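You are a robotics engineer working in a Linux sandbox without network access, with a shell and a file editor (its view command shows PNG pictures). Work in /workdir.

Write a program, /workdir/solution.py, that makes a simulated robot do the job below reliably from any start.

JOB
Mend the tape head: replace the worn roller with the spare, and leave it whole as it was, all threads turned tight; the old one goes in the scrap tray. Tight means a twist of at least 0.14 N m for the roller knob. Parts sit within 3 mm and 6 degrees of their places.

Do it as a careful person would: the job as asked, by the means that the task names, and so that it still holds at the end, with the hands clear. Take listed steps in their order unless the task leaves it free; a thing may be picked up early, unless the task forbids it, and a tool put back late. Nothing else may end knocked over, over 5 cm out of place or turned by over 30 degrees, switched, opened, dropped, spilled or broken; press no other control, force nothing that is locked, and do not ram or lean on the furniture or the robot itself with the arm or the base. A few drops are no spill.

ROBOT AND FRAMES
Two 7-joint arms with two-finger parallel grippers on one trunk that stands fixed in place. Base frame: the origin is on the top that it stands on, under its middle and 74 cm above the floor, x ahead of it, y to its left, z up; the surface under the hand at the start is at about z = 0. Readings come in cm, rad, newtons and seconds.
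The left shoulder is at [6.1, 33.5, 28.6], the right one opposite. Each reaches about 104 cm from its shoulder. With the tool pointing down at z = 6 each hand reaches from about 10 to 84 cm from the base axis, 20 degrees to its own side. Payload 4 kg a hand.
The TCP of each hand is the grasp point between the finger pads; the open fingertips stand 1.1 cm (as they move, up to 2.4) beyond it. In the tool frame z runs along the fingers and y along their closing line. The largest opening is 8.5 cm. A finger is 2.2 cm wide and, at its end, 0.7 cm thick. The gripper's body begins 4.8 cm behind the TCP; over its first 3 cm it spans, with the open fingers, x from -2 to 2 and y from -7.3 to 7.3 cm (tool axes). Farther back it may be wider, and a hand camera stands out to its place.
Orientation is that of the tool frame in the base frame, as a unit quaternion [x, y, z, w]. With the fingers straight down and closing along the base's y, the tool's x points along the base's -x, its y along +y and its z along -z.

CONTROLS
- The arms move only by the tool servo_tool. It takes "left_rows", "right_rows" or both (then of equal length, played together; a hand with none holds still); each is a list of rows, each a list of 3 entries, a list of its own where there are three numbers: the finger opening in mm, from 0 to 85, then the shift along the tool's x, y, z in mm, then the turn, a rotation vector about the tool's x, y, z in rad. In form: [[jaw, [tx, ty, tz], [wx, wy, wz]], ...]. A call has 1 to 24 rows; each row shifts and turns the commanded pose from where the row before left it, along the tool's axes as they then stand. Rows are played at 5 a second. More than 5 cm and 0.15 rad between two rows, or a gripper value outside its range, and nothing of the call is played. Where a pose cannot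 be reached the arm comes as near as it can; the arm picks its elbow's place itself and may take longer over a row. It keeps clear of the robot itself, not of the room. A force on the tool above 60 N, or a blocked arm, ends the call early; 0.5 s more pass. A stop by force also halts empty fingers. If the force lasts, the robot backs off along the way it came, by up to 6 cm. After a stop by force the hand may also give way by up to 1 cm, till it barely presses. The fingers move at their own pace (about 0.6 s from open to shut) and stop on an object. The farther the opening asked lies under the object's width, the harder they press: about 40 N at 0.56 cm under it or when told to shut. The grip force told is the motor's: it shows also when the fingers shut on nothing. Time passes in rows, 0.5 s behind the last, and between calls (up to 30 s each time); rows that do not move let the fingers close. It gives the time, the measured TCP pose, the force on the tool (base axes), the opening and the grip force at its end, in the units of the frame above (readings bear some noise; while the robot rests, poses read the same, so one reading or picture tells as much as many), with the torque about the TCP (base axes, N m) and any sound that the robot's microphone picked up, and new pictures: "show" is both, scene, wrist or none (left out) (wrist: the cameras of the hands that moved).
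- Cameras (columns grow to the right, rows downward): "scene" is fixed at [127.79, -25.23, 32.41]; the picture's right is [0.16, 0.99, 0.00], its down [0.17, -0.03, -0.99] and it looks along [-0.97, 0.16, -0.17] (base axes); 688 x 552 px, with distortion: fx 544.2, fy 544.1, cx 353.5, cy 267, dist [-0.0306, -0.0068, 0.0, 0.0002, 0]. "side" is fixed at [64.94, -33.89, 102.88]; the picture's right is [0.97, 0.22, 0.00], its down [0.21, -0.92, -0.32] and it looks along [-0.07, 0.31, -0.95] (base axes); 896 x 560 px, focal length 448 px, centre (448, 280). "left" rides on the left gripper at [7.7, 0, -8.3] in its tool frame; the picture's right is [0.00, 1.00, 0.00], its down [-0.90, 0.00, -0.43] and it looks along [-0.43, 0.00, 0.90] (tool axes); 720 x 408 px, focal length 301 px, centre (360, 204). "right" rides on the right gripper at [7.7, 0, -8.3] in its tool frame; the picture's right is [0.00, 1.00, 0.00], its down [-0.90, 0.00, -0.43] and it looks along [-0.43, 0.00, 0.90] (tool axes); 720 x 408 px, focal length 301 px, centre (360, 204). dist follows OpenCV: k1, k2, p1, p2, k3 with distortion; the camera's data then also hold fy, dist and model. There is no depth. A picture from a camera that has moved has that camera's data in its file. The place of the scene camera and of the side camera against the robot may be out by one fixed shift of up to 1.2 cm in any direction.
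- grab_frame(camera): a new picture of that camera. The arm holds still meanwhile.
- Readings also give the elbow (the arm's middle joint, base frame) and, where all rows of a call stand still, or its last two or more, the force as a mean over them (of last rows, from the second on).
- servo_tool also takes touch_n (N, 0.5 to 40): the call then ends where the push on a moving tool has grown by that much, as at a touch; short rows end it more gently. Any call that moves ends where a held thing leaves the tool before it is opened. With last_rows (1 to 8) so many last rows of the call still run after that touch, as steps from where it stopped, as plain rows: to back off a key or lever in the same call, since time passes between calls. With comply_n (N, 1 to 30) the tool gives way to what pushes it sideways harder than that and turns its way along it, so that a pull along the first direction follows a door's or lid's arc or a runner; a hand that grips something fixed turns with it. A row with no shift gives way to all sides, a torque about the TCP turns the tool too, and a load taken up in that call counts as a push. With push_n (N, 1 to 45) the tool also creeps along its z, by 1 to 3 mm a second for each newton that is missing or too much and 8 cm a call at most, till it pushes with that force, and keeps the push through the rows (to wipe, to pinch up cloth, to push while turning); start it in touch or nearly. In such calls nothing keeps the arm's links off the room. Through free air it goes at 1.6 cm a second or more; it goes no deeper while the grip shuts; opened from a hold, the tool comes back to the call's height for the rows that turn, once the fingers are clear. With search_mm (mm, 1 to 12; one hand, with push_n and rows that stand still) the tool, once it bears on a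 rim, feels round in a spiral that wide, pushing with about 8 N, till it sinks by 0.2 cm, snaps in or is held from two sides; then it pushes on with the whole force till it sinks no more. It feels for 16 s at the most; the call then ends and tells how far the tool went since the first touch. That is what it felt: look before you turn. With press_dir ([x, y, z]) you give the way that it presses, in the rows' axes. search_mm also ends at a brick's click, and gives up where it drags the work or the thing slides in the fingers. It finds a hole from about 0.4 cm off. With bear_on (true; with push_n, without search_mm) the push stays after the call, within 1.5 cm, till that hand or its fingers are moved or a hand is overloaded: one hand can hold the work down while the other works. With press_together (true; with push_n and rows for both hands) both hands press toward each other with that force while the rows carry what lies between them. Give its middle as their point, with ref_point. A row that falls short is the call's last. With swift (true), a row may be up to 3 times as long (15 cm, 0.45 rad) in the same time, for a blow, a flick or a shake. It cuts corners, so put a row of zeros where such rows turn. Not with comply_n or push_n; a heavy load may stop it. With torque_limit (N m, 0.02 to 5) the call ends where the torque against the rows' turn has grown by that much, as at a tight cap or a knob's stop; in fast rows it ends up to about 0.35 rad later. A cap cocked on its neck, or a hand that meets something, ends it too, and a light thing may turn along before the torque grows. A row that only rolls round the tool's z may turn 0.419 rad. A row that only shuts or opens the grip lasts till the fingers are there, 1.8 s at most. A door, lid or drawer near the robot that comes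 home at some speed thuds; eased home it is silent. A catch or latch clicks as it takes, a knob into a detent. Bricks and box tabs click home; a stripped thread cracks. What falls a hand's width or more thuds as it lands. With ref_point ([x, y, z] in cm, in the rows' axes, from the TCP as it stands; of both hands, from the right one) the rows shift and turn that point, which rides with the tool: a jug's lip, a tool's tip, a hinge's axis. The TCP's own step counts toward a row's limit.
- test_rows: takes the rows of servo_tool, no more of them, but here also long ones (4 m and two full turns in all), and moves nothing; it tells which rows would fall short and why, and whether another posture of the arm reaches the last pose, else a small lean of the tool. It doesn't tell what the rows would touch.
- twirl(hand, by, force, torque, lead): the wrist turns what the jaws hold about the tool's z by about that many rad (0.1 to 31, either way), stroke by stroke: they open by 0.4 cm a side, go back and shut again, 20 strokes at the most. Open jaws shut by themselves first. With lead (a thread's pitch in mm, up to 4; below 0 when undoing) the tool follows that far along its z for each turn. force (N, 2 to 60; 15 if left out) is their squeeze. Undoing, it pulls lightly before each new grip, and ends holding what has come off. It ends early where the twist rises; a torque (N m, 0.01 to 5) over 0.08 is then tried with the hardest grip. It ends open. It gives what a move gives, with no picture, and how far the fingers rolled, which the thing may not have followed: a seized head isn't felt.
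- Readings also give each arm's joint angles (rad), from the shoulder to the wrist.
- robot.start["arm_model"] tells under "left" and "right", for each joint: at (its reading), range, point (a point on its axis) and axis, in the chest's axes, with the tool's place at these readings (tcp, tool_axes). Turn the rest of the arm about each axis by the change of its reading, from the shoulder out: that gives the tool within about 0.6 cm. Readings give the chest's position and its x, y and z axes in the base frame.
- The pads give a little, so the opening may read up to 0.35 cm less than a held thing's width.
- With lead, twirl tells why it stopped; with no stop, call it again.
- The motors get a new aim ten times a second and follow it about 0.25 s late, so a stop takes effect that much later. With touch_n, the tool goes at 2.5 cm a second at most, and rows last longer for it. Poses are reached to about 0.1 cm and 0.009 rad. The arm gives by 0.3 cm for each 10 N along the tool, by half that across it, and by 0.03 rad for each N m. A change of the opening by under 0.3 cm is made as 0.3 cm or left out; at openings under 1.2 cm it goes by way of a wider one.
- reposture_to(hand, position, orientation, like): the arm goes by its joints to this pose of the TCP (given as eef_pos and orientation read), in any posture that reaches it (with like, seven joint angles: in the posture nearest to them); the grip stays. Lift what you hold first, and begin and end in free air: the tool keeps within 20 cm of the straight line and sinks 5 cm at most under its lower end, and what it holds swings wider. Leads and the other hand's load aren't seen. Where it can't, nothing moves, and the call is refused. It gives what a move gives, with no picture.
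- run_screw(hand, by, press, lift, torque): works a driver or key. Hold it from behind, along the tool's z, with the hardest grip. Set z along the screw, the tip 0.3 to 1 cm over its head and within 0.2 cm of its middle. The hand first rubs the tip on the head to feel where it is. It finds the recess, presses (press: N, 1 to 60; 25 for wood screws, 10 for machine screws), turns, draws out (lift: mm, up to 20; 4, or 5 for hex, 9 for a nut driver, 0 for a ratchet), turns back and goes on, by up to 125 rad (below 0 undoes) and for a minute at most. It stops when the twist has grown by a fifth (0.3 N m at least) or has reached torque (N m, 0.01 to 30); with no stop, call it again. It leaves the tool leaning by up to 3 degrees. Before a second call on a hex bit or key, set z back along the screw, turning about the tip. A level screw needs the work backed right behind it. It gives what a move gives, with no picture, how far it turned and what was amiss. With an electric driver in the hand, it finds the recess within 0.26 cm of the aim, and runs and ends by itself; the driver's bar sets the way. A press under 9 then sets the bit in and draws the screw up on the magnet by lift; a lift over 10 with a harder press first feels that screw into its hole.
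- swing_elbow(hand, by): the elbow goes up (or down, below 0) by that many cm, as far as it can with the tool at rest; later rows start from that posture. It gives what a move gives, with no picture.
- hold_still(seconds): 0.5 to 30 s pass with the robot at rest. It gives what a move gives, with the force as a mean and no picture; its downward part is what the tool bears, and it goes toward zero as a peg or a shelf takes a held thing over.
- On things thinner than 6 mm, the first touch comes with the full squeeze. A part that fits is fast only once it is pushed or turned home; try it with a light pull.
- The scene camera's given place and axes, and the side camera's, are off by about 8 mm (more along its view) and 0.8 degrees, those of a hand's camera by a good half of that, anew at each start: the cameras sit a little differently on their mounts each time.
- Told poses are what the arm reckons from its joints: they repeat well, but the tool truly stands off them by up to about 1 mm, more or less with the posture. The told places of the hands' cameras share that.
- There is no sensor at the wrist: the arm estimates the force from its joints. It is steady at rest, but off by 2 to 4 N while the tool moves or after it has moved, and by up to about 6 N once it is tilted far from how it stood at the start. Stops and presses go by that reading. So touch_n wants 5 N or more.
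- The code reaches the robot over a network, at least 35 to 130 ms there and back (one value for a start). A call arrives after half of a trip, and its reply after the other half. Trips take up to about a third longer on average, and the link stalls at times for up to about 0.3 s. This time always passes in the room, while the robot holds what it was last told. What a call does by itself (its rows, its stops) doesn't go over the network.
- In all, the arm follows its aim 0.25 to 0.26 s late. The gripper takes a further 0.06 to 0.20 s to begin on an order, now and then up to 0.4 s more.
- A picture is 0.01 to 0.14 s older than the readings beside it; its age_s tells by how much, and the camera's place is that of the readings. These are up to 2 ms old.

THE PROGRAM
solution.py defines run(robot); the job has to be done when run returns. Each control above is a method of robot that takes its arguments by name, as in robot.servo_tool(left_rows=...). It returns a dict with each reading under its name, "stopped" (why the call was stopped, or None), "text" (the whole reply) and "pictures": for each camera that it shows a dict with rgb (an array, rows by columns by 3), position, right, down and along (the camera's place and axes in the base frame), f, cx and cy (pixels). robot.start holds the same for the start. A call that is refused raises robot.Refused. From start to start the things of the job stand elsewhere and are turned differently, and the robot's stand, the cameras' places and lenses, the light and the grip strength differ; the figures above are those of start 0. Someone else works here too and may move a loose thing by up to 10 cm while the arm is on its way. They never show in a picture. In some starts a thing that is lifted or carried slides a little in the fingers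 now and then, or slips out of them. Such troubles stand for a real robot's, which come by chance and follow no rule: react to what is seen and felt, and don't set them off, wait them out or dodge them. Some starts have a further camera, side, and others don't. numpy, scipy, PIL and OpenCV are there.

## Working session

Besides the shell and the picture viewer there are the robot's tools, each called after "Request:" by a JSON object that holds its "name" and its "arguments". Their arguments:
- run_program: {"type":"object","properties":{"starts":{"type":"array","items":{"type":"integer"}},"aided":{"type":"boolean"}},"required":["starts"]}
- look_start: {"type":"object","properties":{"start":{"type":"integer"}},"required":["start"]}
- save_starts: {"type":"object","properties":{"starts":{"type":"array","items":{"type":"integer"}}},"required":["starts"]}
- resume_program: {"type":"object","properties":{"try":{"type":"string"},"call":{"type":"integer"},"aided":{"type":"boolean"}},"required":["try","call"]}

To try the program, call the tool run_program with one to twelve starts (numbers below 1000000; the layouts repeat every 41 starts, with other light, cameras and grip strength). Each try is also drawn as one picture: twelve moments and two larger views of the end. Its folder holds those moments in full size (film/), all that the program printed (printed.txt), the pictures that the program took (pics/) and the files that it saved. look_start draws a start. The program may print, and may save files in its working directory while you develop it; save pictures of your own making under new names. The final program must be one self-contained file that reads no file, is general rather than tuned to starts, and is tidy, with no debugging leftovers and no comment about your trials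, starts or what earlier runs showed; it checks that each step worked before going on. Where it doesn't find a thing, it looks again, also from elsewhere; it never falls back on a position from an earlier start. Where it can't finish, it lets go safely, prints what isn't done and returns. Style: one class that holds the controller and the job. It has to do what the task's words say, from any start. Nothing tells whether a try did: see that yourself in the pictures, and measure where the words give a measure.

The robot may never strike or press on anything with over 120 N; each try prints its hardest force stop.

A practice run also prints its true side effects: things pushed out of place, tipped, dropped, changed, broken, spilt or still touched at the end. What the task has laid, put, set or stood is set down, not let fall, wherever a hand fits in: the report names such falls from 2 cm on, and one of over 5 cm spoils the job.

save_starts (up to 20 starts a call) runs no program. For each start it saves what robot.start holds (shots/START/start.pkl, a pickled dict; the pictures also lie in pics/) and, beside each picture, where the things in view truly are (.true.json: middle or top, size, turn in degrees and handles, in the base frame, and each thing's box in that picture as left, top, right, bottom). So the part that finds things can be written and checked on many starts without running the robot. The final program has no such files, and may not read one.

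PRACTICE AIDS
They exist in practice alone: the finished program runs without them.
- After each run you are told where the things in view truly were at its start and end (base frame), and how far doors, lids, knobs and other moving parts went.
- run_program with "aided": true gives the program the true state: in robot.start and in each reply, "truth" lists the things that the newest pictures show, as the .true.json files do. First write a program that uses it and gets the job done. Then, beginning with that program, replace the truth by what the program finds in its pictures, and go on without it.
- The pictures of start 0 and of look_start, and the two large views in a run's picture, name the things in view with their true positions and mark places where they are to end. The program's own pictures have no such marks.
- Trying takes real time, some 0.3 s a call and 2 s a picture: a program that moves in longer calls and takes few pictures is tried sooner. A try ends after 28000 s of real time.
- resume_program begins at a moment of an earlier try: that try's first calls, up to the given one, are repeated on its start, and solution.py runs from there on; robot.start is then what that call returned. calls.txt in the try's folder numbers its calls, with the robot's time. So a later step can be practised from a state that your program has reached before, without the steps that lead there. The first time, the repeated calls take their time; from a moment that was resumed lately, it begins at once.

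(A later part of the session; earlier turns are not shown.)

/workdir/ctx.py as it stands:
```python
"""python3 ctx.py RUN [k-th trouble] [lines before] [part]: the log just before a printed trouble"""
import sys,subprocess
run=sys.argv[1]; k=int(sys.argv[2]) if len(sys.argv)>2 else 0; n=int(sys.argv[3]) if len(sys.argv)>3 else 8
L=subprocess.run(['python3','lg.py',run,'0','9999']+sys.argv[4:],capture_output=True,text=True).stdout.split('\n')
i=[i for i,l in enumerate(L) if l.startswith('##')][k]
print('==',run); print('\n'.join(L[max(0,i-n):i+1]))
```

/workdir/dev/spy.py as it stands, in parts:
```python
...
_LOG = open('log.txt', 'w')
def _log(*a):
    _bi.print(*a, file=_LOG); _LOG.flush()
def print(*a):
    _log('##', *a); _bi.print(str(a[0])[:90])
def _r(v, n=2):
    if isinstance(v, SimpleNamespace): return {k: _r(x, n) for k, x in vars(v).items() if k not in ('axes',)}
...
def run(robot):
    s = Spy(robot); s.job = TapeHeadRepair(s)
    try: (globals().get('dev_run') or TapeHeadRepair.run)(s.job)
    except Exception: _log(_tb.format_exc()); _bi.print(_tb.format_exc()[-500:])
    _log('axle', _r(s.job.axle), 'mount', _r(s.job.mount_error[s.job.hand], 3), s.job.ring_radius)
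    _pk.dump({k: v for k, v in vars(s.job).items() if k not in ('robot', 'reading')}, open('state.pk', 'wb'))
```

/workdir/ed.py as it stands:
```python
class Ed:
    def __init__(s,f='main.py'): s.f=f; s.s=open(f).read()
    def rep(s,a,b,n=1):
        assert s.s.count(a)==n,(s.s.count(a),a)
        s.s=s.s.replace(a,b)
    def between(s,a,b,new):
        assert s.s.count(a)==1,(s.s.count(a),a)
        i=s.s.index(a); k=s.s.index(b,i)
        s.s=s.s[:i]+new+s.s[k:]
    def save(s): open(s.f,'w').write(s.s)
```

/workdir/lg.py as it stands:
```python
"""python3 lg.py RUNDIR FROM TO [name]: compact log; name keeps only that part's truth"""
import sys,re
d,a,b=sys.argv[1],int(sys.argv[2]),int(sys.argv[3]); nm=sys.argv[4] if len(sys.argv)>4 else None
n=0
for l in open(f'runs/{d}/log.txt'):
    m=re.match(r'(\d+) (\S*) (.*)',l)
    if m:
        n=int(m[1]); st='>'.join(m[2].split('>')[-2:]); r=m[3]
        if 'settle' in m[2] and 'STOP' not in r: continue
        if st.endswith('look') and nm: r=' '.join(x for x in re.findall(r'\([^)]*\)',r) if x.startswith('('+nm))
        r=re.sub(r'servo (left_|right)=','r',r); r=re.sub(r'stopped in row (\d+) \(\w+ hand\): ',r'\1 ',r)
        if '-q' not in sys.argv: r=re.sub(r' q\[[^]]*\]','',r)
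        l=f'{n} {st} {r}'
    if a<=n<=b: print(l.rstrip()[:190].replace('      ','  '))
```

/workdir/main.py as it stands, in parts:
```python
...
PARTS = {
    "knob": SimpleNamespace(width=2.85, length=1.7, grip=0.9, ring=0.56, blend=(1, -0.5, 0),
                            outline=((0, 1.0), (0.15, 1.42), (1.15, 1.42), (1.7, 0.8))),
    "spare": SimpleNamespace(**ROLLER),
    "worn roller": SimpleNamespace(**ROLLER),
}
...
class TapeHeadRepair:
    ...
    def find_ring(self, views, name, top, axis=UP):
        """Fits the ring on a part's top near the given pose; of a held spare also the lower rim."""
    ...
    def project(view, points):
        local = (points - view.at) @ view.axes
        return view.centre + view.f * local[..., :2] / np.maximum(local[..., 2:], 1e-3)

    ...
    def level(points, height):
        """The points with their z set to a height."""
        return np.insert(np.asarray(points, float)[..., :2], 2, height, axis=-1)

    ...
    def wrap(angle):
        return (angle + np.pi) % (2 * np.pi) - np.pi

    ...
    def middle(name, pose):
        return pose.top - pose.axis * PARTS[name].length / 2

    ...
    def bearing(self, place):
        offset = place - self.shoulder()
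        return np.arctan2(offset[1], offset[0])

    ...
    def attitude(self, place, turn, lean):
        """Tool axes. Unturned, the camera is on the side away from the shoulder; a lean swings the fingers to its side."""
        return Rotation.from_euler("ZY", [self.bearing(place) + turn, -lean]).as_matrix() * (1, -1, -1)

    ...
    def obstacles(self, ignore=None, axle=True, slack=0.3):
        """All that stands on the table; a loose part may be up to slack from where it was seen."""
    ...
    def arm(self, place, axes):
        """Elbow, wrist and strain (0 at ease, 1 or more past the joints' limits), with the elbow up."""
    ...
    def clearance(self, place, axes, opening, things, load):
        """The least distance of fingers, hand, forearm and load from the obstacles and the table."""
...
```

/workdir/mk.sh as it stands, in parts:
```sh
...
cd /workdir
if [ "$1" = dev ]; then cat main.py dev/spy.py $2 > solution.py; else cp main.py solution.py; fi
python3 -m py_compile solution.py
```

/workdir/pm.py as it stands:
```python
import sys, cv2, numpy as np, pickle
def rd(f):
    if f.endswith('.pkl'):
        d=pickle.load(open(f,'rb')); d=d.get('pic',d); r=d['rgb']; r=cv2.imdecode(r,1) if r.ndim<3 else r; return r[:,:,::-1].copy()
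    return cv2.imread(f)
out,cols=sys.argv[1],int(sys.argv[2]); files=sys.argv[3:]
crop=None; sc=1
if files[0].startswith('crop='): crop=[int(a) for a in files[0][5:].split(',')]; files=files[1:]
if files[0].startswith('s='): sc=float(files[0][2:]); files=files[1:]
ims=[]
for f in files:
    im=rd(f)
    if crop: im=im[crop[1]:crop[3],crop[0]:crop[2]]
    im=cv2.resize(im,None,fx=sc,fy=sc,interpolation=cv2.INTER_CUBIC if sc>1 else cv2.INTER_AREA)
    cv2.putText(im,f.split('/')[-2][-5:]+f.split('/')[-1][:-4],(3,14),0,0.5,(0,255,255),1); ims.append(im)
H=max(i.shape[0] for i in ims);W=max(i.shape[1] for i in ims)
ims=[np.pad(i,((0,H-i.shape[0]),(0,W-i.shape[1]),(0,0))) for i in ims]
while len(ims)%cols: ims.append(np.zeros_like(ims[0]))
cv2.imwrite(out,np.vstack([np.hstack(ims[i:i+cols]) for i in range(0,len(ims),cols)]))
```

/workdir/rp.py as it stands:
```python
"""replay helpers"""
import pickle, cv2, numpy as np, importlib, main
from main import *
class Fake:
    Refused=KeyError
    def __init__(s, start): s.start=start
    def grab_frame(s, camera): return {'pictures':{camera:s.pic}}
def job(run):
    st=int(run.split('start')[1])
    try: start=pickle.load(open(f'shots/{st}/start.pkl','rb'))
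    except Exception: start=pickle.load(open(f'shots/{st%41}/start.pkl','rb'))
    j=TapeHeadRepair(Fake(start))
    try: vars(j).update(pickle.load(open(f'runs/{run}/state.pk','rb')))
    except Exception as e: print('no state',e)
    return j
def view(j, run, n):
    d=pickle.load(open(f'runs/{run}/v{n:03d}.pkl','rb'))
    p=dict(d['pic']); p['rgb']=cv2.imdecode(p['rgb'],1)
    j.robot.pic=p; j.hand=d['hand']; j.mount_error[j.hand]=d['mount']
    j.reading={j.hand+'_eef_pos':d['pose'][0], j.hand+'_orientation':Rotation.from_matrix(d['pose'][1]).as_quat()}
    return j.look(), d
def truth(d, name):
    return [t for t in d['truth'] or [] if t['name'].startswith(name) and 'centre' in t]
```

```bash
cd /workdir && python3 - <<'E'
from ed import *
e=Ed('dev/spy.py')
e.rep("    _log('##', *a); _bi.print(str(a[0])[:90])","    _log('##', *a)\n    if a[0] not in _SAID and 'dropped' not in a[0]: _SAID.add(a[0]); _bi.print(str(a[0])[:70])")
e.rep("def _log(*a):","_SAID = set()\ndef _log(*a):")
e.rep("if k not in ('robot', 'reading')}","if k not in ('robot', 'reading') and not callable(v)}")
e.save()
E
python3 ctx.py 017_start16 2 12 roll -q | cut -c1-200; python3 ctx.py 017_start1 2 4 worn -q;  python3 ctx.py 017_start1 5 50 spare | grep -v "hover\|set_jaw\|stance {place: .*14.0\]" | cut -c1-150
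```

```text
== 017_start16
77 carry_to>travel r3 t310 p[51.06,-7.84,13.82] F[-0.4,-1.6,-0.7] Tz-0.16 g3.68/0.0 q[-1.0,0.7,1.4,3.0]
78 travel>set_jaw r2 t312 p[50.96,-7.82,13.79] F[0.4,-0.6,-0.9] Tz-0.09 g2.07/0.1 q[-1.0,0.7,1.4,3.0]
## park_knob: dropped
79 back_off hold_ secon=1.0 t314 p[50.97,-7.82,13.79] F[0.4,-0.6,-0.9] Tz-0.09 g2.07/0.0 q[-1.0,0.7,1.4,3.0]
80 back_off>set_jaw r2 t315 p[50.97,-7.82,13.79] F[0.4,-0.5,-1.0] Tz-0.09 g4.49/0.1 q[-1.0,0.7,1.4,3.0]
81 back_off>move r1 touch=15 t316 p[50.97,-7.82,14.0] F[0.5,-0.7,-1.0] Tz-0.18 g4.49/0.0 q[-1.0,0.7,1.4,3.0]
82 inspect>set_jaw r2 t317 p[50.97,-7.82,14.0] F[0.5,-0.6,-1.0] Tz-0.18 g8.49/0.0 q[-1.0,0.7,1.4,3.0]
  stance {place: [49.02,-4.33,14.0],turn: 0.0,lean: 0.0,room: 3.3,score: 1.2}
83 travel>in_reach right hand would fall short: row 5, 6 (row 5: joint 6, 7 at its end (1 is at the shoulder); short by 4.6 cm and 0.0 rad; another posture of the arm re
84 travel>in_reach right hand would fall short: row 5, 6 (row 5: joint 6, 7 at its end (1 is at the shoulder); short by 4.6 cm and 0.0 rad; another posture of the arm re
85 travel>in_reach right hand would fall short: row 5, 6 (row 5: joint 6, 7 at its end (1 is at the shoulder); short by 4.6 cm and 0.0 rad; another posture of the arm re
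86 travel>in_reach right hand would fall short: row 5, 6 (row 5: joint 6, 7 at its end (1 is at the shoulder); short by 4.6 cm and 0.0 rad; another posture of the arm re
## park_knob: the arm cannot follow any way there
== 017_start1
97 pull_worn_roller>move r5 touch=12 t331 p[46.46,-8.96,6.69] F[0.4,-2.8,-3.4] Tz0.06 g4.0/38.4 q[-0.1,0.1,0.7,-0.1]
98 pull_worn_roller>move r9 t334 p[46.45,-8.9,13.32] F[-1.0,1.2,-0.5] Tz0.04 g4.0/38.1 q[-0.2,0.1,0.9,-0.1]
  stance {place: [25.0,0.0,3.5],turn: 0.2,lean: -0.0,room: 1.29,score: 1.18}
100 carry_to>travel r9 t336 p[29.85,-0.68,11.01] F[-2.4,0.4,0.2] Tz-0.02 g4.0/38.2 q[-0.3,0.2,0.7,-0.1]
## DROP worn roller [29.85, -0.68, 11.01] 9 12
== 017_start1
108 carry_to>travel r10 t344 p[24.97,0.02,7.98] F[-1.3,-0.1,-0.6] Tz-0.13 g4.0/38.4
109 scrap_worn_roller>look (spare,[65.7,-19.8,2.5],0,-148.0)
  find_tray {centre: [26.0,1.0,0.0]}
110 measure_load>look (spare,[65.7,-19.8,2.5],0,-148.0)
  find_ring {top: [24.9,-0.01,9.33],axis: [0.02,0.02,1.0],radius: 0.87}
111 lower_to>move r24 touch=6 t350 p[25.02,-0.03,3.94] F[-0.5,1.6,1.0] Tz0.0 g4.0/38.6 STOP 23 the force on the tool changed by as mu
112 measure_load>look (spare,[65.7,-19.8,2.5],0,-148.0)
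  find_ring {top: [24.94,-0.03,5.3],axis: [0.01,0.03,1.0],radius: 0.87}
115 release>move r5 t354 p[24.97,-0.04,9.98] F[-2.0,-0.3,-0.4] Tz-0.17 g5.59/0.1
  stance {place: [25.0,0.0,18.0],turn: 0.0,lean: 0.0,room: 9.92,score: 1.2}
118 locate_tray>look (spare,[65.7,-19.8,2.5],0,-148.0)
  find_tray {centre: [25.0,0.0,0.0]}
122 inspect>look (spare,[65.7,-19.8,2.5],0,-148.0)
125 inspect>look (spare,[65.7,-19.8,2.5],0,-148.0)
  find_ring {top: [24.97,0.07,5.36],axis: [0.01,0.02,1.0],radius: 0.87}
128 inspect>look (spare,[65.7,-19.8,2.5],0,-148.0)
131 inspect>look (spare,[65.7,-19.8,2.5],0,-148.0)
  find_ring {top: [65.59,-19.69,4.94],axis: [-0.0,0.0,1.0],radius: 0.87}
  stance {place: [65.59,-19.69,3.44],turn: 0.0,lean: 0.0,room: 2.34,score: 1.2}
134 pick>travel r5 t371 p[65.6,-19.68,9.43] F[-1.2,0.2,0.3] Tz-0.07 g5.59/0.1
135 has_moved>look (spare,[65.7,-19.8,2.5],0,-148.0)
  has_moved False
136 pick>move r12 touch=8 t374 p[65.55,-19.78,3.42] F[-0.8,-0.6,1.2] Tz0.07 g5.59/0.1
139 has_moved>look (spare,[65.7,-19.8,2.5],0,-148.0)
  has_moved False
142 pick>move r3 t380 p[65.57,-19.66,3.99] F[-1.2,-0.5,-1.0] Tz-0.12 g3.91/3.6
144 pick>move r3 t382 p[65.64,-19.68,6.52] F[-1.3,1.1,-1.4] Tz-0.09 g3.91/32.8
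145 measure_load>look (spare,[65.7,-19.7,5.6],0,-148.0)
  find_ring {top: [65.64,-19.57,8.05],axis: [0.02,0.01,1.0],radius: 0.86}
  stance {place: [46.45,-8.93,5.3],turn: 0.0,lean: 0.02,room: 1.79,score: 1.2}
147 fit_spare>travel r11 t385 p[46.53,-8.97,16.05] F[0.0,1.0,-0.8] Tz-0.15 g3.91/32.5
## DROP spare [46.53, -8.97, 16.05] 11 12
148 fit_spare>travel r3 t386 p[45.92,-10.11,16.12] F[-0.1,1.5,0.8] Tz0.01 g4.83/0.0
## fit_spare: dropped
```

```bash
cd /workdir && python3 lg.py 017_start1 149 215 spare | grep -v "hover\|set_jaw\|stance {place: .*14.0\]" | cut -c1-150 | head -48;  python3 lg.py 017_start16 72 77 roll -q | cut -c1-150
```

```text
## fit_spare: dropped
150 back_off hold_ secon=1.0 t389 p[45.88,-10.12,16.0] F[0.2,0.8,1.1] Tz0.08 g3.24/0.1
155 inspect>look (spare,[8.5,-12.4,2.0],90,7.0)
158 inspect>look (spare,[8.5,-12.4,2.0],90,7.0)
  find_ring None
161 inspect>look (spare,[8.5,-12.4,2.0],90,7.0)
  fit_outline None
162 guesses>look (spare,[8.5,-12.4,2.0],90,7.0)
164 scan>travel r13 t400 p[32.46,-8.39,41.99] F[0.0,-0.1,-0.7] Tz0.12 g8.51/0.0
165 scan>look (spare,[8.5,-12.4,2.0],90,7.0)
169 travel>in_reach right hand would fall short: row 6, 7 (row 6: joint 6 at its end (1 is at the shoulder); short by 3.5 cm and 0.035 rad; another po
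171 inspect>look (spare,[8.5,-12.4,2.0],90,7.0)
174 inspect>look (spare,[8.5,-12.4,2.0],90,7.0)
  find_ring None
  stance {place: [8.32,-15.69,13.46],turn: 0.0,lean: -0.3,room: 4.72,score: 0.5}
177 inspect>look (spare,[8.5,-12.4,2.0],90,7.0)
  fit_outline {top: [8.68,-15.05,1.62],axis: [0.13,-0.99,0.07]}
  find_ring None
  stance {place: [4.54,-10.93,13.94],turn: -0.2,lean: -0.1,room: 1.81,score: 0.68}
180 inspect>look (spare,[8.5,-12.4,2.0],90,7.0)
  stance {place: [12.7,-11.89,13.94],turn: 0.0,lean: -0.1,room: 7.54,score: 0.7}
183 inspect>look (spare,[8.5,-12.4,2.0],90,7.0)
  find_ring None
  stance {place: [7.97,-16.01,13.46],turn: 0.0,lean: -0.3,room: 4.43,score: 0.5}
186 inspect>look (spare,[8.5,-12.4,2.0],90,7.0)
  fit_outline {top: [8.67,-15.06,1.65],axis: [0.13,-0.99,0.09]}
  find_ring None
  stance {score: -inf,room: -inf}
  stance {place: [8.33,-12.39,2.68],turn: 0.24,lean: -0.2,room: -0.53,score: -3.61}
189 pick>travel r5 t421 p[8.3,-12.42,8.7] F[-1.3,0.1,0.4] Tz-0.14 g5.63/0.0
190 has_moved>look (spare,[8.5,-12.4,2.0],90,7.0)
  has_moved False
191 pick>move r13 touch=8 t424 p[8.39,-12.31,2.71] F[-1.8,-1.1,-0.2] Tz0.13 g5.63/0.1
194 has_moved>look (spare,[8.5,-12.4,2.0],90,7.0)
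  has_moved False
197 pick>move r2 t429 p[8.35,-12.4,3.33] F[-2.0,-0.1,-0.8] Tz-0.09 g3.96/3.6
199 pick>move r3 t432 p[8.29,-12.49,5.71] F[-0.4,1.6,0.2] Tz-0.06 g3.96/35.4
200 measure_load>look (spare,[8.3,-12.6,5.0],90,8.0)
  find_ring {top: [7.92,-10.07,4.95],axis: [0.13,-0.99,-0.05],radius: 0.87}
  stance {place: [9.0,10.0,3.5],turn: -0.5,lean: -0.6,room: 2.35,score: 1.16}
203 carry_to>travel r24 t438 p[24.5,3.47,12.92] F[-0.5,-0.5,-1.3] Tz-0.18 g3.96/35.3
204 carry_to>travel r11 t441 p[6.69,6.39,7.97] F[-2.9,-0.2,1.2] Tz-0.01 g3.96/35.3
205 measure_load>look (spare,[6.5,6.1,7.4],113,-28.0)
  find_ring {top: [7.64,8.2,6.4],axis: [-0.48,-0.8,0.35],radius: 0.86}
206 lower_to>move r22 touch=6 t446 p[6.76,6.42,3.71] F[-1.9,-0.9,1.5] Tz-0.03 g3.96/35.6
## fit_spare: the spare does not touch down
207 back_off hold_ secon=1.0 t447 p[6.75,6.42,3.74] F[-1.9,-0.9,1.4] Tz-0.05 g3.96/35.9
208 back_off>move r21 touch=15 t452 p[6.78,6.4,13.9] F[-1.6,-0.7,-0.7] Tz-0.26 g3.96/35.5
76 carry_to>travel r1 t308 p[51.42,-9.12,13.9] F[0.6,0.2,-1.1] Tz-0.16 g2.81/30.8 q[-1.0,0.8,1.2,2.9]
## DROP knob [51.42, -9.12, 13.9] 1 46
77 carry_to>travel r3 t310 p[51.06,-7.84,13.82] F[-0.4,-1.6,-0.7] Tz-0.16 g3.68/0.0 q[-1.0,0.7,1.4,3.0]
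```

```bash
cd /workdir && for s in 19 33 9; do grep "inspect>look" runs/017_start$s/log.txt | tail -2 | cut -d' ' -f1 | tr '\n' ' '; done; echo; python3 ctx.py 017_start33 4 5 worn; python3 ctx.py 017_start19 4 5 worn; python3 ctx.py 017_start9 8 40 roll | grep -v "hover\|set_jaw\|stance {place: .*14.0\]" | cut -c1-150
```

```text
536 539 413 416 331 334 
== 017_start33
  stance {place: [19.21,13.84,14.0],turn: 0.0,lean: 0.0,room: 3.95,score: 1.2}
169 hover>travel r5 t402 p[19.15,13.83,14.02] F[0.4,0.7,0.3] Tz0.29 g8.53/0.0
170 inspect>look (worn r,[21.1,20.8,2.0],90,34.0)
  fit_outline {top: [22.53,18.44,1.52],axis: [0.56,-0.83,0.05]}
  find_ring None
## scrap_worn_roller: the hand cannot get to [21.0, 21.0, 1.0]
== 017_start19
  stance {place: [9.04,-11.61,13.94],turn: 0.0,lean: -0.1,room: 5.71,score: 0.7}
169 hover>travel r5 t393 p[9.11,-11.69,13.94] F[0.4,1.0,-0.1] Tz0.05 g8.5/0.1
170 inspect>look (worn r,[10.0,-5.6,2.0],90,-111.0)
  fit_outline {top: [7.51,-4.95,1.32],axis: [-0.93,0.36,0.03]}
  find_ring None
## scrap_worn_roller: the hand cannot get to [10.0, -6.0, 1.0]
== 017_start9
## DROP knob [73.55, 16.39, 13.05] 5 11
320 carry_to>travel r3 t561 p[71.31,18.55,12.64] F[0.1,-0.6,-1.5] Tz0.05 g3.71/0.1  heard: thud
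## fit_knob: dropped
322 back_off hold_ secon=1.0 t564 p[71.32,18.58,12.63] F[0.2,-0.7,-1.5] Tz0.11 g2.03/0.0
324 back_off>move r3 touch=15 t566 p[71.3,18.58,13.98] F[-0.5,-0.5,-2.5] Tz-0.15 g4.52/0.0
328 inspect>look (roller,[73.5,16.6,0.9],180,171.0)
331 inspect>look (roller,[73.5,16.6,0.9],180,171.0)
  find_ring None
334 inspect>look (roller,[73.5,16.6,0.9],180,171.0)
  fit_outline {top: [73.43,16.64,1.44],axis: [-0.25,0.13,0.96]}
  find_ring None
  stance {place: [73.08,16.82,2.75],turn: 2.9,lean: -0.6,room: 1.61,score: 0.09}
  stance {place: [73.33,16.69,2.73],turn: -0.24,lean: 0.29,room: 1.53,score: 1.18}
337 pick>travel r7 t577 p[73.33,16.6,8.66] F[-0.1,-0.1,-0.7] Tz0.08 g4.52/0.1
338 has_moved>look (roller,[73.5,16.6,0.9],180,171.0)
  has_moved False
339 pick>move r12 touch=8 t580 p[73.31,16.75,2.77] F[0.5,0.2,-0.8] Tz0.08 g4.52/0.2
340 has_moved>look (roller,[73.5,16.6,0.9],180,171.0)
  has_moved False
343 pick>move r2 t584 p[73.39,16.67,3.38] F[0.3,0.3,-2.3] Tz0.08 g2.85/17.6
345 pick>move r3 t586 p[73.3,16.68,5.75] F[0.0,-0.4,-3.5] Tz0.04 g2.85/29.0
346 measure_load>look (roller,[73.5,16.5,3.8],180,171.0)
  find_ring None
348 start_thread>travel r24 t592 p[58.59,8.91,14.45] F[0.4,-0.5,-1.0] Tz0.14 g2.85/29.3
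349 start_thread>travel r1 t592 p[58.57,8.94,12.95] F[0.5,-0.5,-0.9] Tz0.02 g2.85/29.0
350 measure_load>look (roller,[58.4,8.7,11.0],164,-99.0)
  find_ring None
## fit_knob: the knob is not seen in the fingers
```

```bash
cd /workdir && python3 pm.py v/a.png 2 s=0.85 runs/017_start33/v170.pkl runs/017_start19/v170.pkl; python3 pm.py v/b.png 3 crop=280,130,440,290 s=2.55 runs/017_start9/v328.pkl runs/017_start9/v331.pkl runs/017_start9/v334.pkl; python3 pm.py v/c.png 3 crop=280,210,440,370 s=2.55 runs/017_start9/v340.pkl runs/017_start9/v346.pkl runs/017_start9/v350.pkl; python3 - <<'E'
import cv2,numpy as np
a=[cv2.imread(f'/workdir/v/{k}.png') for k in 'abc']; W=max(i.shape[1] for i in a)
cv2.imwrite('/workdir/v/a.png',np.vstack([np.pad(i,((0,0),(0,W-i.shape[1]),(0,0))) for i in a]))
E
grep -h "inspect>look" runs/017_*/log.txt | grep -o "(roller,[^)]*)" | awk -F, '{print $5}' | sort | uniq -c
```

```text
    221 0
     57 180
     12 90
```

View /workdir/v/a.png

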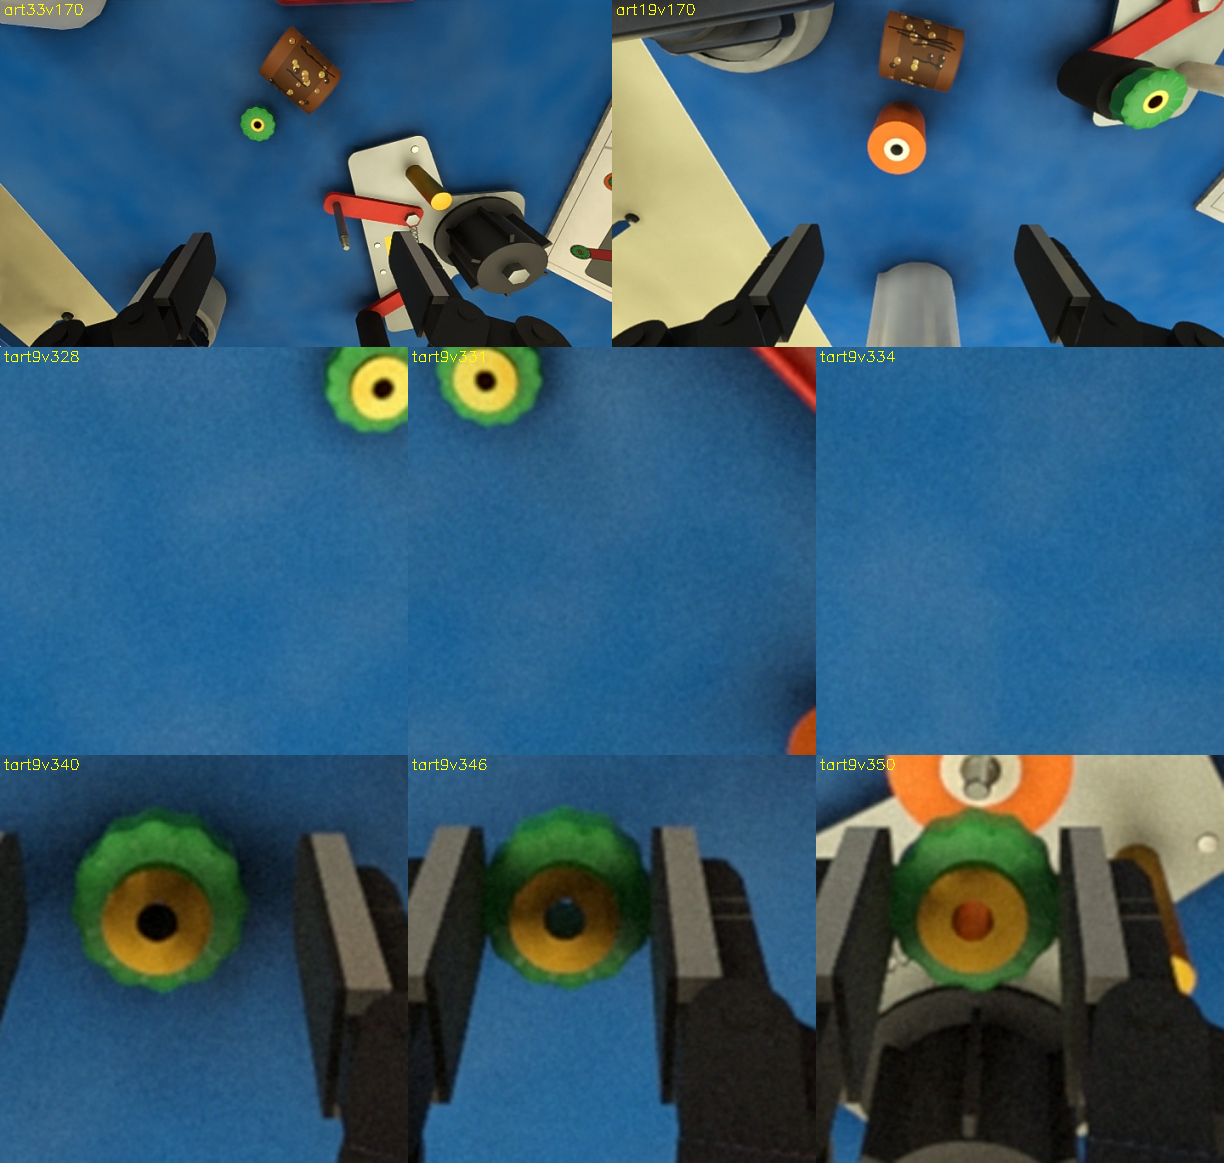

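```bash
cd /workdir && for s in 19 33 36 1 2 9 22; do echo -n "$s: "; grep -h ">look" runs/017_start$s/log.txt | python3 -c "
import sys,re
last=None
for l in sys.stdin:
    m=re.search(r'\(roller,(\[[^]]*\]),(\d+)',l)
    if m:
        k=(round(int(m[2])/15), 'load' in l)
        if k!=last: print(l.split()[0]+('H' if k[1] else '')+':'+m[2]+'@'+m[1].split(',')[2][:-1],end=' ')
        last=k
print()"; done
```

```text
19: 7:0@7.8 87:90@1.5 128:0@0.9 
33: 7:0@7.8 106H:0@3.8 119:0@0.9 
36: 7:0@7.8 109H:1@3.9 125:0@0.9 190H:0@0.9 196:0@0.9 197H:0@0.9 208:0@0.9 243H:0@0.9 252:0@0.9 279H:0@0.9 294:0@0.9 321H:2@3.9 332:90@1.5 364H:90@4.5 371H:4@7.5 385:0@0.9 402H:1@4.0 440:0@7.8 
1: 7:0@7.8 110H:0@0.9 118:0@0.9 145H:0@0.9 155:0@0.9 200H:0@0.9 
2: 7:0@7.8 85:180@0.9 145H:180@0.9 148:180@0.9 149H:180@0.9 157:180@0.9 183H:180@0.9 194:180@0.9 219H:180@0.9 236:180@0.9 261H:180@3.9 272:0@0.9 290H:1@3.9 303:0@0.9 319H:1@3.8 355:0@7.8 
9: 7:0@7.8 83:180@0.9 188H:180@0.9 191:180@0.9 192H:180@0.9 200:180@0.9 226H:180@0.9 237:180@0.9 253H:180@0.9 269:180@0.9 317H:180@3.7 328:180@0.9 346H:180@3.8 350H:164@11.0 
22: 7:0@7.8 150H:0@0.9 154:0@0.9 155H:0@0.9 163:0@0.9 191H:0@0.9 201:0@0.9 222H:0@0.9 250:0@0.9 272H:1@3.9 283:0@0.9 298H:0@3.8 327:0@7.8 
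```

```bash
cd /workdir && ls runs/017_start36/v3[3-7]*.pkl | tr '\n' ' '; python3 lg.py 017_start36 355 380 roll | grep -v "set_jaw" | cut -c1-140; python3 pm.py v/a.png 3 crop=270,190,450,370 s=2.3 runs/017_start36/v35[5-9].pkl runs/017_start36/v36*.pkl
```

```text
runs/017_start36/v332.pkl runs/017_start36/v335.pkl runs/017_start36/v338.pkl runs/017_start36/v339.pkl runs/017_start36/v342.pkl runs/017_start36/v345.pkl runs/017_start36/v348.pkl runs/017_start36/v351.pkl runs/017_start36/v355.pkl runs/017_start36/v358.pkl runs/017_start36/v364.pkl runs/017_start36/v371.pkl runs/017_start36/v374.pkl 355 has_moved>look (roller,[22.2,14.0,1.5],90,45.0)
  has_moved False
356 pick>move r12 touch=8 t628 p[21.51,14.43,2.7] F[0.4,-0.4,0.1] Tz0.04 g4.51/0.1
358 has_moved>look (roller,[22.2,14.0,1.5],90,45.0)
  has_moved False
361 pick>move r2 t632 p[21.63,14.4,3.37] F[-0.3,0.0,0.2] Tz0.0 g2.83/17.3
363 pick>move r3 t635 p[21.66,14.44,5.84] F[-0.9,-0.6,0.3] Tz0.08 g2.83/28.6
364 measure_load>look (roller,[22.1,14.0,4.5],90,45.0)
  find_ring {top: [21.48,14.5,4.4],axis: [-0.71,0.71,-0.01],radius: 0.55}
  stance {place: [35.0,20.0,3.5],turn: -0.8,lean: 1.15,room: 1.04,score: 0.98}
369 carry_to>travel r24 t643 p[38.38,-3.54,32.88] F[0.3,-2.7,-0.1] Tz0.11 g2.76/27.3
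370 carry_to>travel r19 t648 p[33.76,19.55,7.92] F[0.0,-2.1,1.3] Tz0.17 g2.76/22.5
371 measure_load>look (roller,[34.3,19.7,7.5],4,-148.0)
  find_ring {top: [34.25,19.69,8.31],axis: [0.07,0.02,1.0],radius: 0.55}
372 lower_to>move r24 touch=6 t654 p[33.81,19.52,3.17] F[-0.3,-1.1,2.4] Tz0.1 g2.76/22.7
373 lower_to>move r17 touch=6 t656 p[33.73,19.54,1.97] F[-1.7,-1.7,3.4] Tz0.1 g2.76/22.1 STOP 10 the force on the tool changed by as mu
374 measure_load>look (roller,[34.3,19.7,1.6],3,-149.0)
  find_ring {top: [34.25,19.67,2.36],axis: [0.06,0.02,1.0],radius: 0.55}
377 release>move r5 t661 p[33.74,19.5,7.94] F[-1.4,-0.4,1.4] Tz-0.13 g4.49/0.1
  stance {place: [30.67,21.54,14.0],turn: 0.0,lean: 0.0,room: 7.07,score: 1.2}
```

View /workdir/v/a.png

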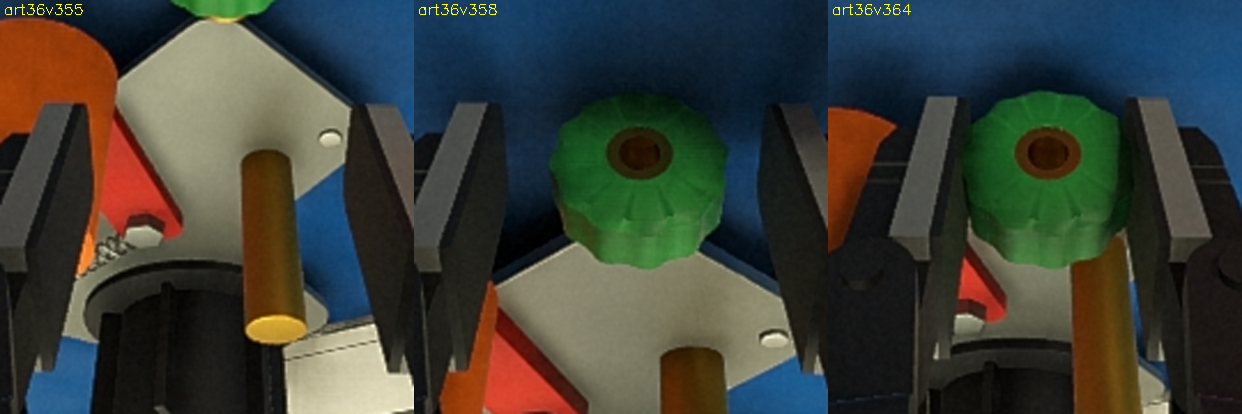

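```bash
cd /workdir && cat > t5.py <<'E'
from rp import *
def plot(j, extra=()):
    S=3; im=np.zeros((140*S,140*S,3),np.uint8)
    im[:]=cv2.resize(j.mat,None,fx=S,fy=S,interpolation=0)[::-1,::-1,None]*np.uint8([90,50,20])
    P=lambda x,y:(int((70-y)*S),int((125-x)*S))
    for x,y,r,h in j.obstacles(): cv2.circle(im,P(x,y),int(r*S),(0,0,255) if h>20 else (0,255,0),1)
    for x,y in extra: cv2.drawMarker(im,P(x,y),(0,255,255))
    return im
if __name__=='__main__':
    ims=[]
    for run in ('016_start33','016_start19','016_start36','016_start14','016_start20','016_start13'):
        j=job(run); ims.append(plot(j,[(21.1,20.8)]))
    cv2.imwrite('v/a.png',np.vstack([np.hstack(ims[:3]),np.hstack(ims[3:])]))
    j=job('016_start33'); j.held=None; j.places={'knob':np.array([16.5,17.9,.85]),'spare':np.array([9.1,-22.3,2.5])}
    pose=SimpleNamespace(top=np.array([22.53,18.44,1.52]),axis=np.array([0.56,-0.83,0.05]))
    place=j.middle('spare',pose); h=j.wrap(np.arctan2(-.83,.56)-j.bearing(place)); T=j.obstacles()
    for turn in (h,j.wrap(h+np.pi)):
        for lean in (-.3,0,.3):
            R=j.attitude(place,turn,lean); p=j.level(place,2.5)
            c=[j.clearance(p,R,56,T[k:k+1],False) for k in range(len(T))]
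            print(round(turn,2),lean,round(j.arm(p,R)[2],2),round(min(c),2),T[np.argmin(c)])
E
python3 t5.py
```

```text
-2.27 -0.3 0 -0.12 [16.5   17.9    1.725  1.7  ]
-2.27 0 0 -0.17 [16.5   17.9    1.725  1.7  ]
-2.27 0.3 0.64 -0.28 [24.35944115 23.94296426  0.6         3.        ]
0.87 -0.3 0 -0.28 [24.35944115 23.94296426  0.6         3.        ]
0.87 0 0 -0.17 [16.5   17.9    1.725  1.7  ]
0.87 0.3 0 -0.12 [16.5   17.9    1.725  1.7  ]
```

View /workdir/v/a.png

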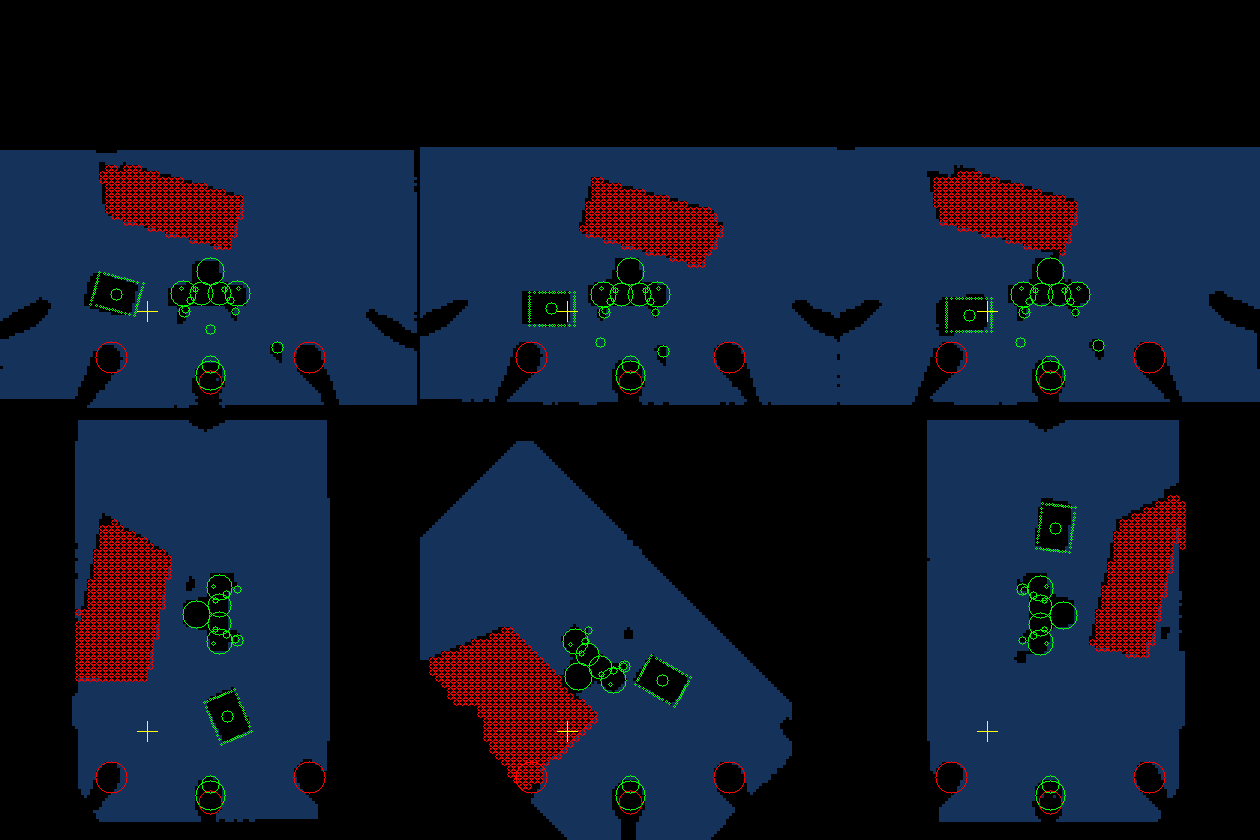

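```bash
cd /workdir && cat > t6.py <<'E'
from rp import *
import glob
tiles=[]
for run,rng_ in (('017_start36',range(332,352)),('017_start19',range(85,118))):
    j=job(run)
    for n in rng_:
        try: v,d=view(j,run,n)
        except FileNotFoundError: continue
        t=[t for t in truth(d,'roller') if t['tilt']>45]
        if not t: continue
        p=np.int32(j.project(v,np.array(t[0]['centre'])))
        im=np.pad(np.uint8(v.rgb),((60,60),(60,60),(0,0)))[p[1]+25:p[1]+95,p[0]+25:p[0]+95]
        if im.shape[:2]==(70,70): tiles.append(cv2.resize(im[:,:,::-1],None,fx=3,fy=3,interpolation=cv2.INTER_CUBIC))
tiles=tiles[:18]
while len(tiles)%6: tiles.append(0*tiles[0])
cv2.imwrite('v/a.png',np.vstack([np.hstack(tiles[i:i+6]) for i in range(0,len(tiles),6)]))
j=job('017_start9'); PARTS['knob'].ring=0.88; j.ring_radius['knob']=0.88
vs=[view(j,'017_start9',n)[0] for n in (328,331,334)]
print(j.find_ring(vs,'knob',np.array([73.5,16.6,1.7])))
j=job('017_start2'); j.ring_radius['knob']=0.88
vs=[view(j,'017_start2',n) for n in (85,88)]; c=truth(vs[0][1],'roller'); print(c)
print(j.find_ring([v[0] for v in vs],'knob',j.level([t for t in c if t['tilt']>90][0]['centre'],1.7)))
E
python3 t6.py
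```

```text
no state Ran out of input
no state Ran out of input
no state Ran out of input
namespace(top=array([73.58388529, 16.55318242,  1.70764551]), axis=array([ 0.05809452, -0.00629834,  0.99829122]), radius=np.float64(0.8662141930187675))
no state Ran out of input
[{'name': 'roller knob', 'centre': [53.0, -23.4, 0.9], 'size': [2.9, 2.9, 1.7], 'yaw': 110.0, 'tilt': 180, 'foot_top_z': [0.0, 1.7]}, {'name': 'roller knob', 'centre': [63.5, -14.0, 7.8], 'size': [2.9, 2.9, 1.7], 'yaw': 0.0, 'tilt': 0, 'foot_top_z': [6.9, 8.6]}]
namespace(top=array([ 52.933406  , -23.39549102,   1.81999874]), axis=array([0.01586294, 0.02479999, 0.99956657]), radius=np.float64(0.8463871647638059))
```

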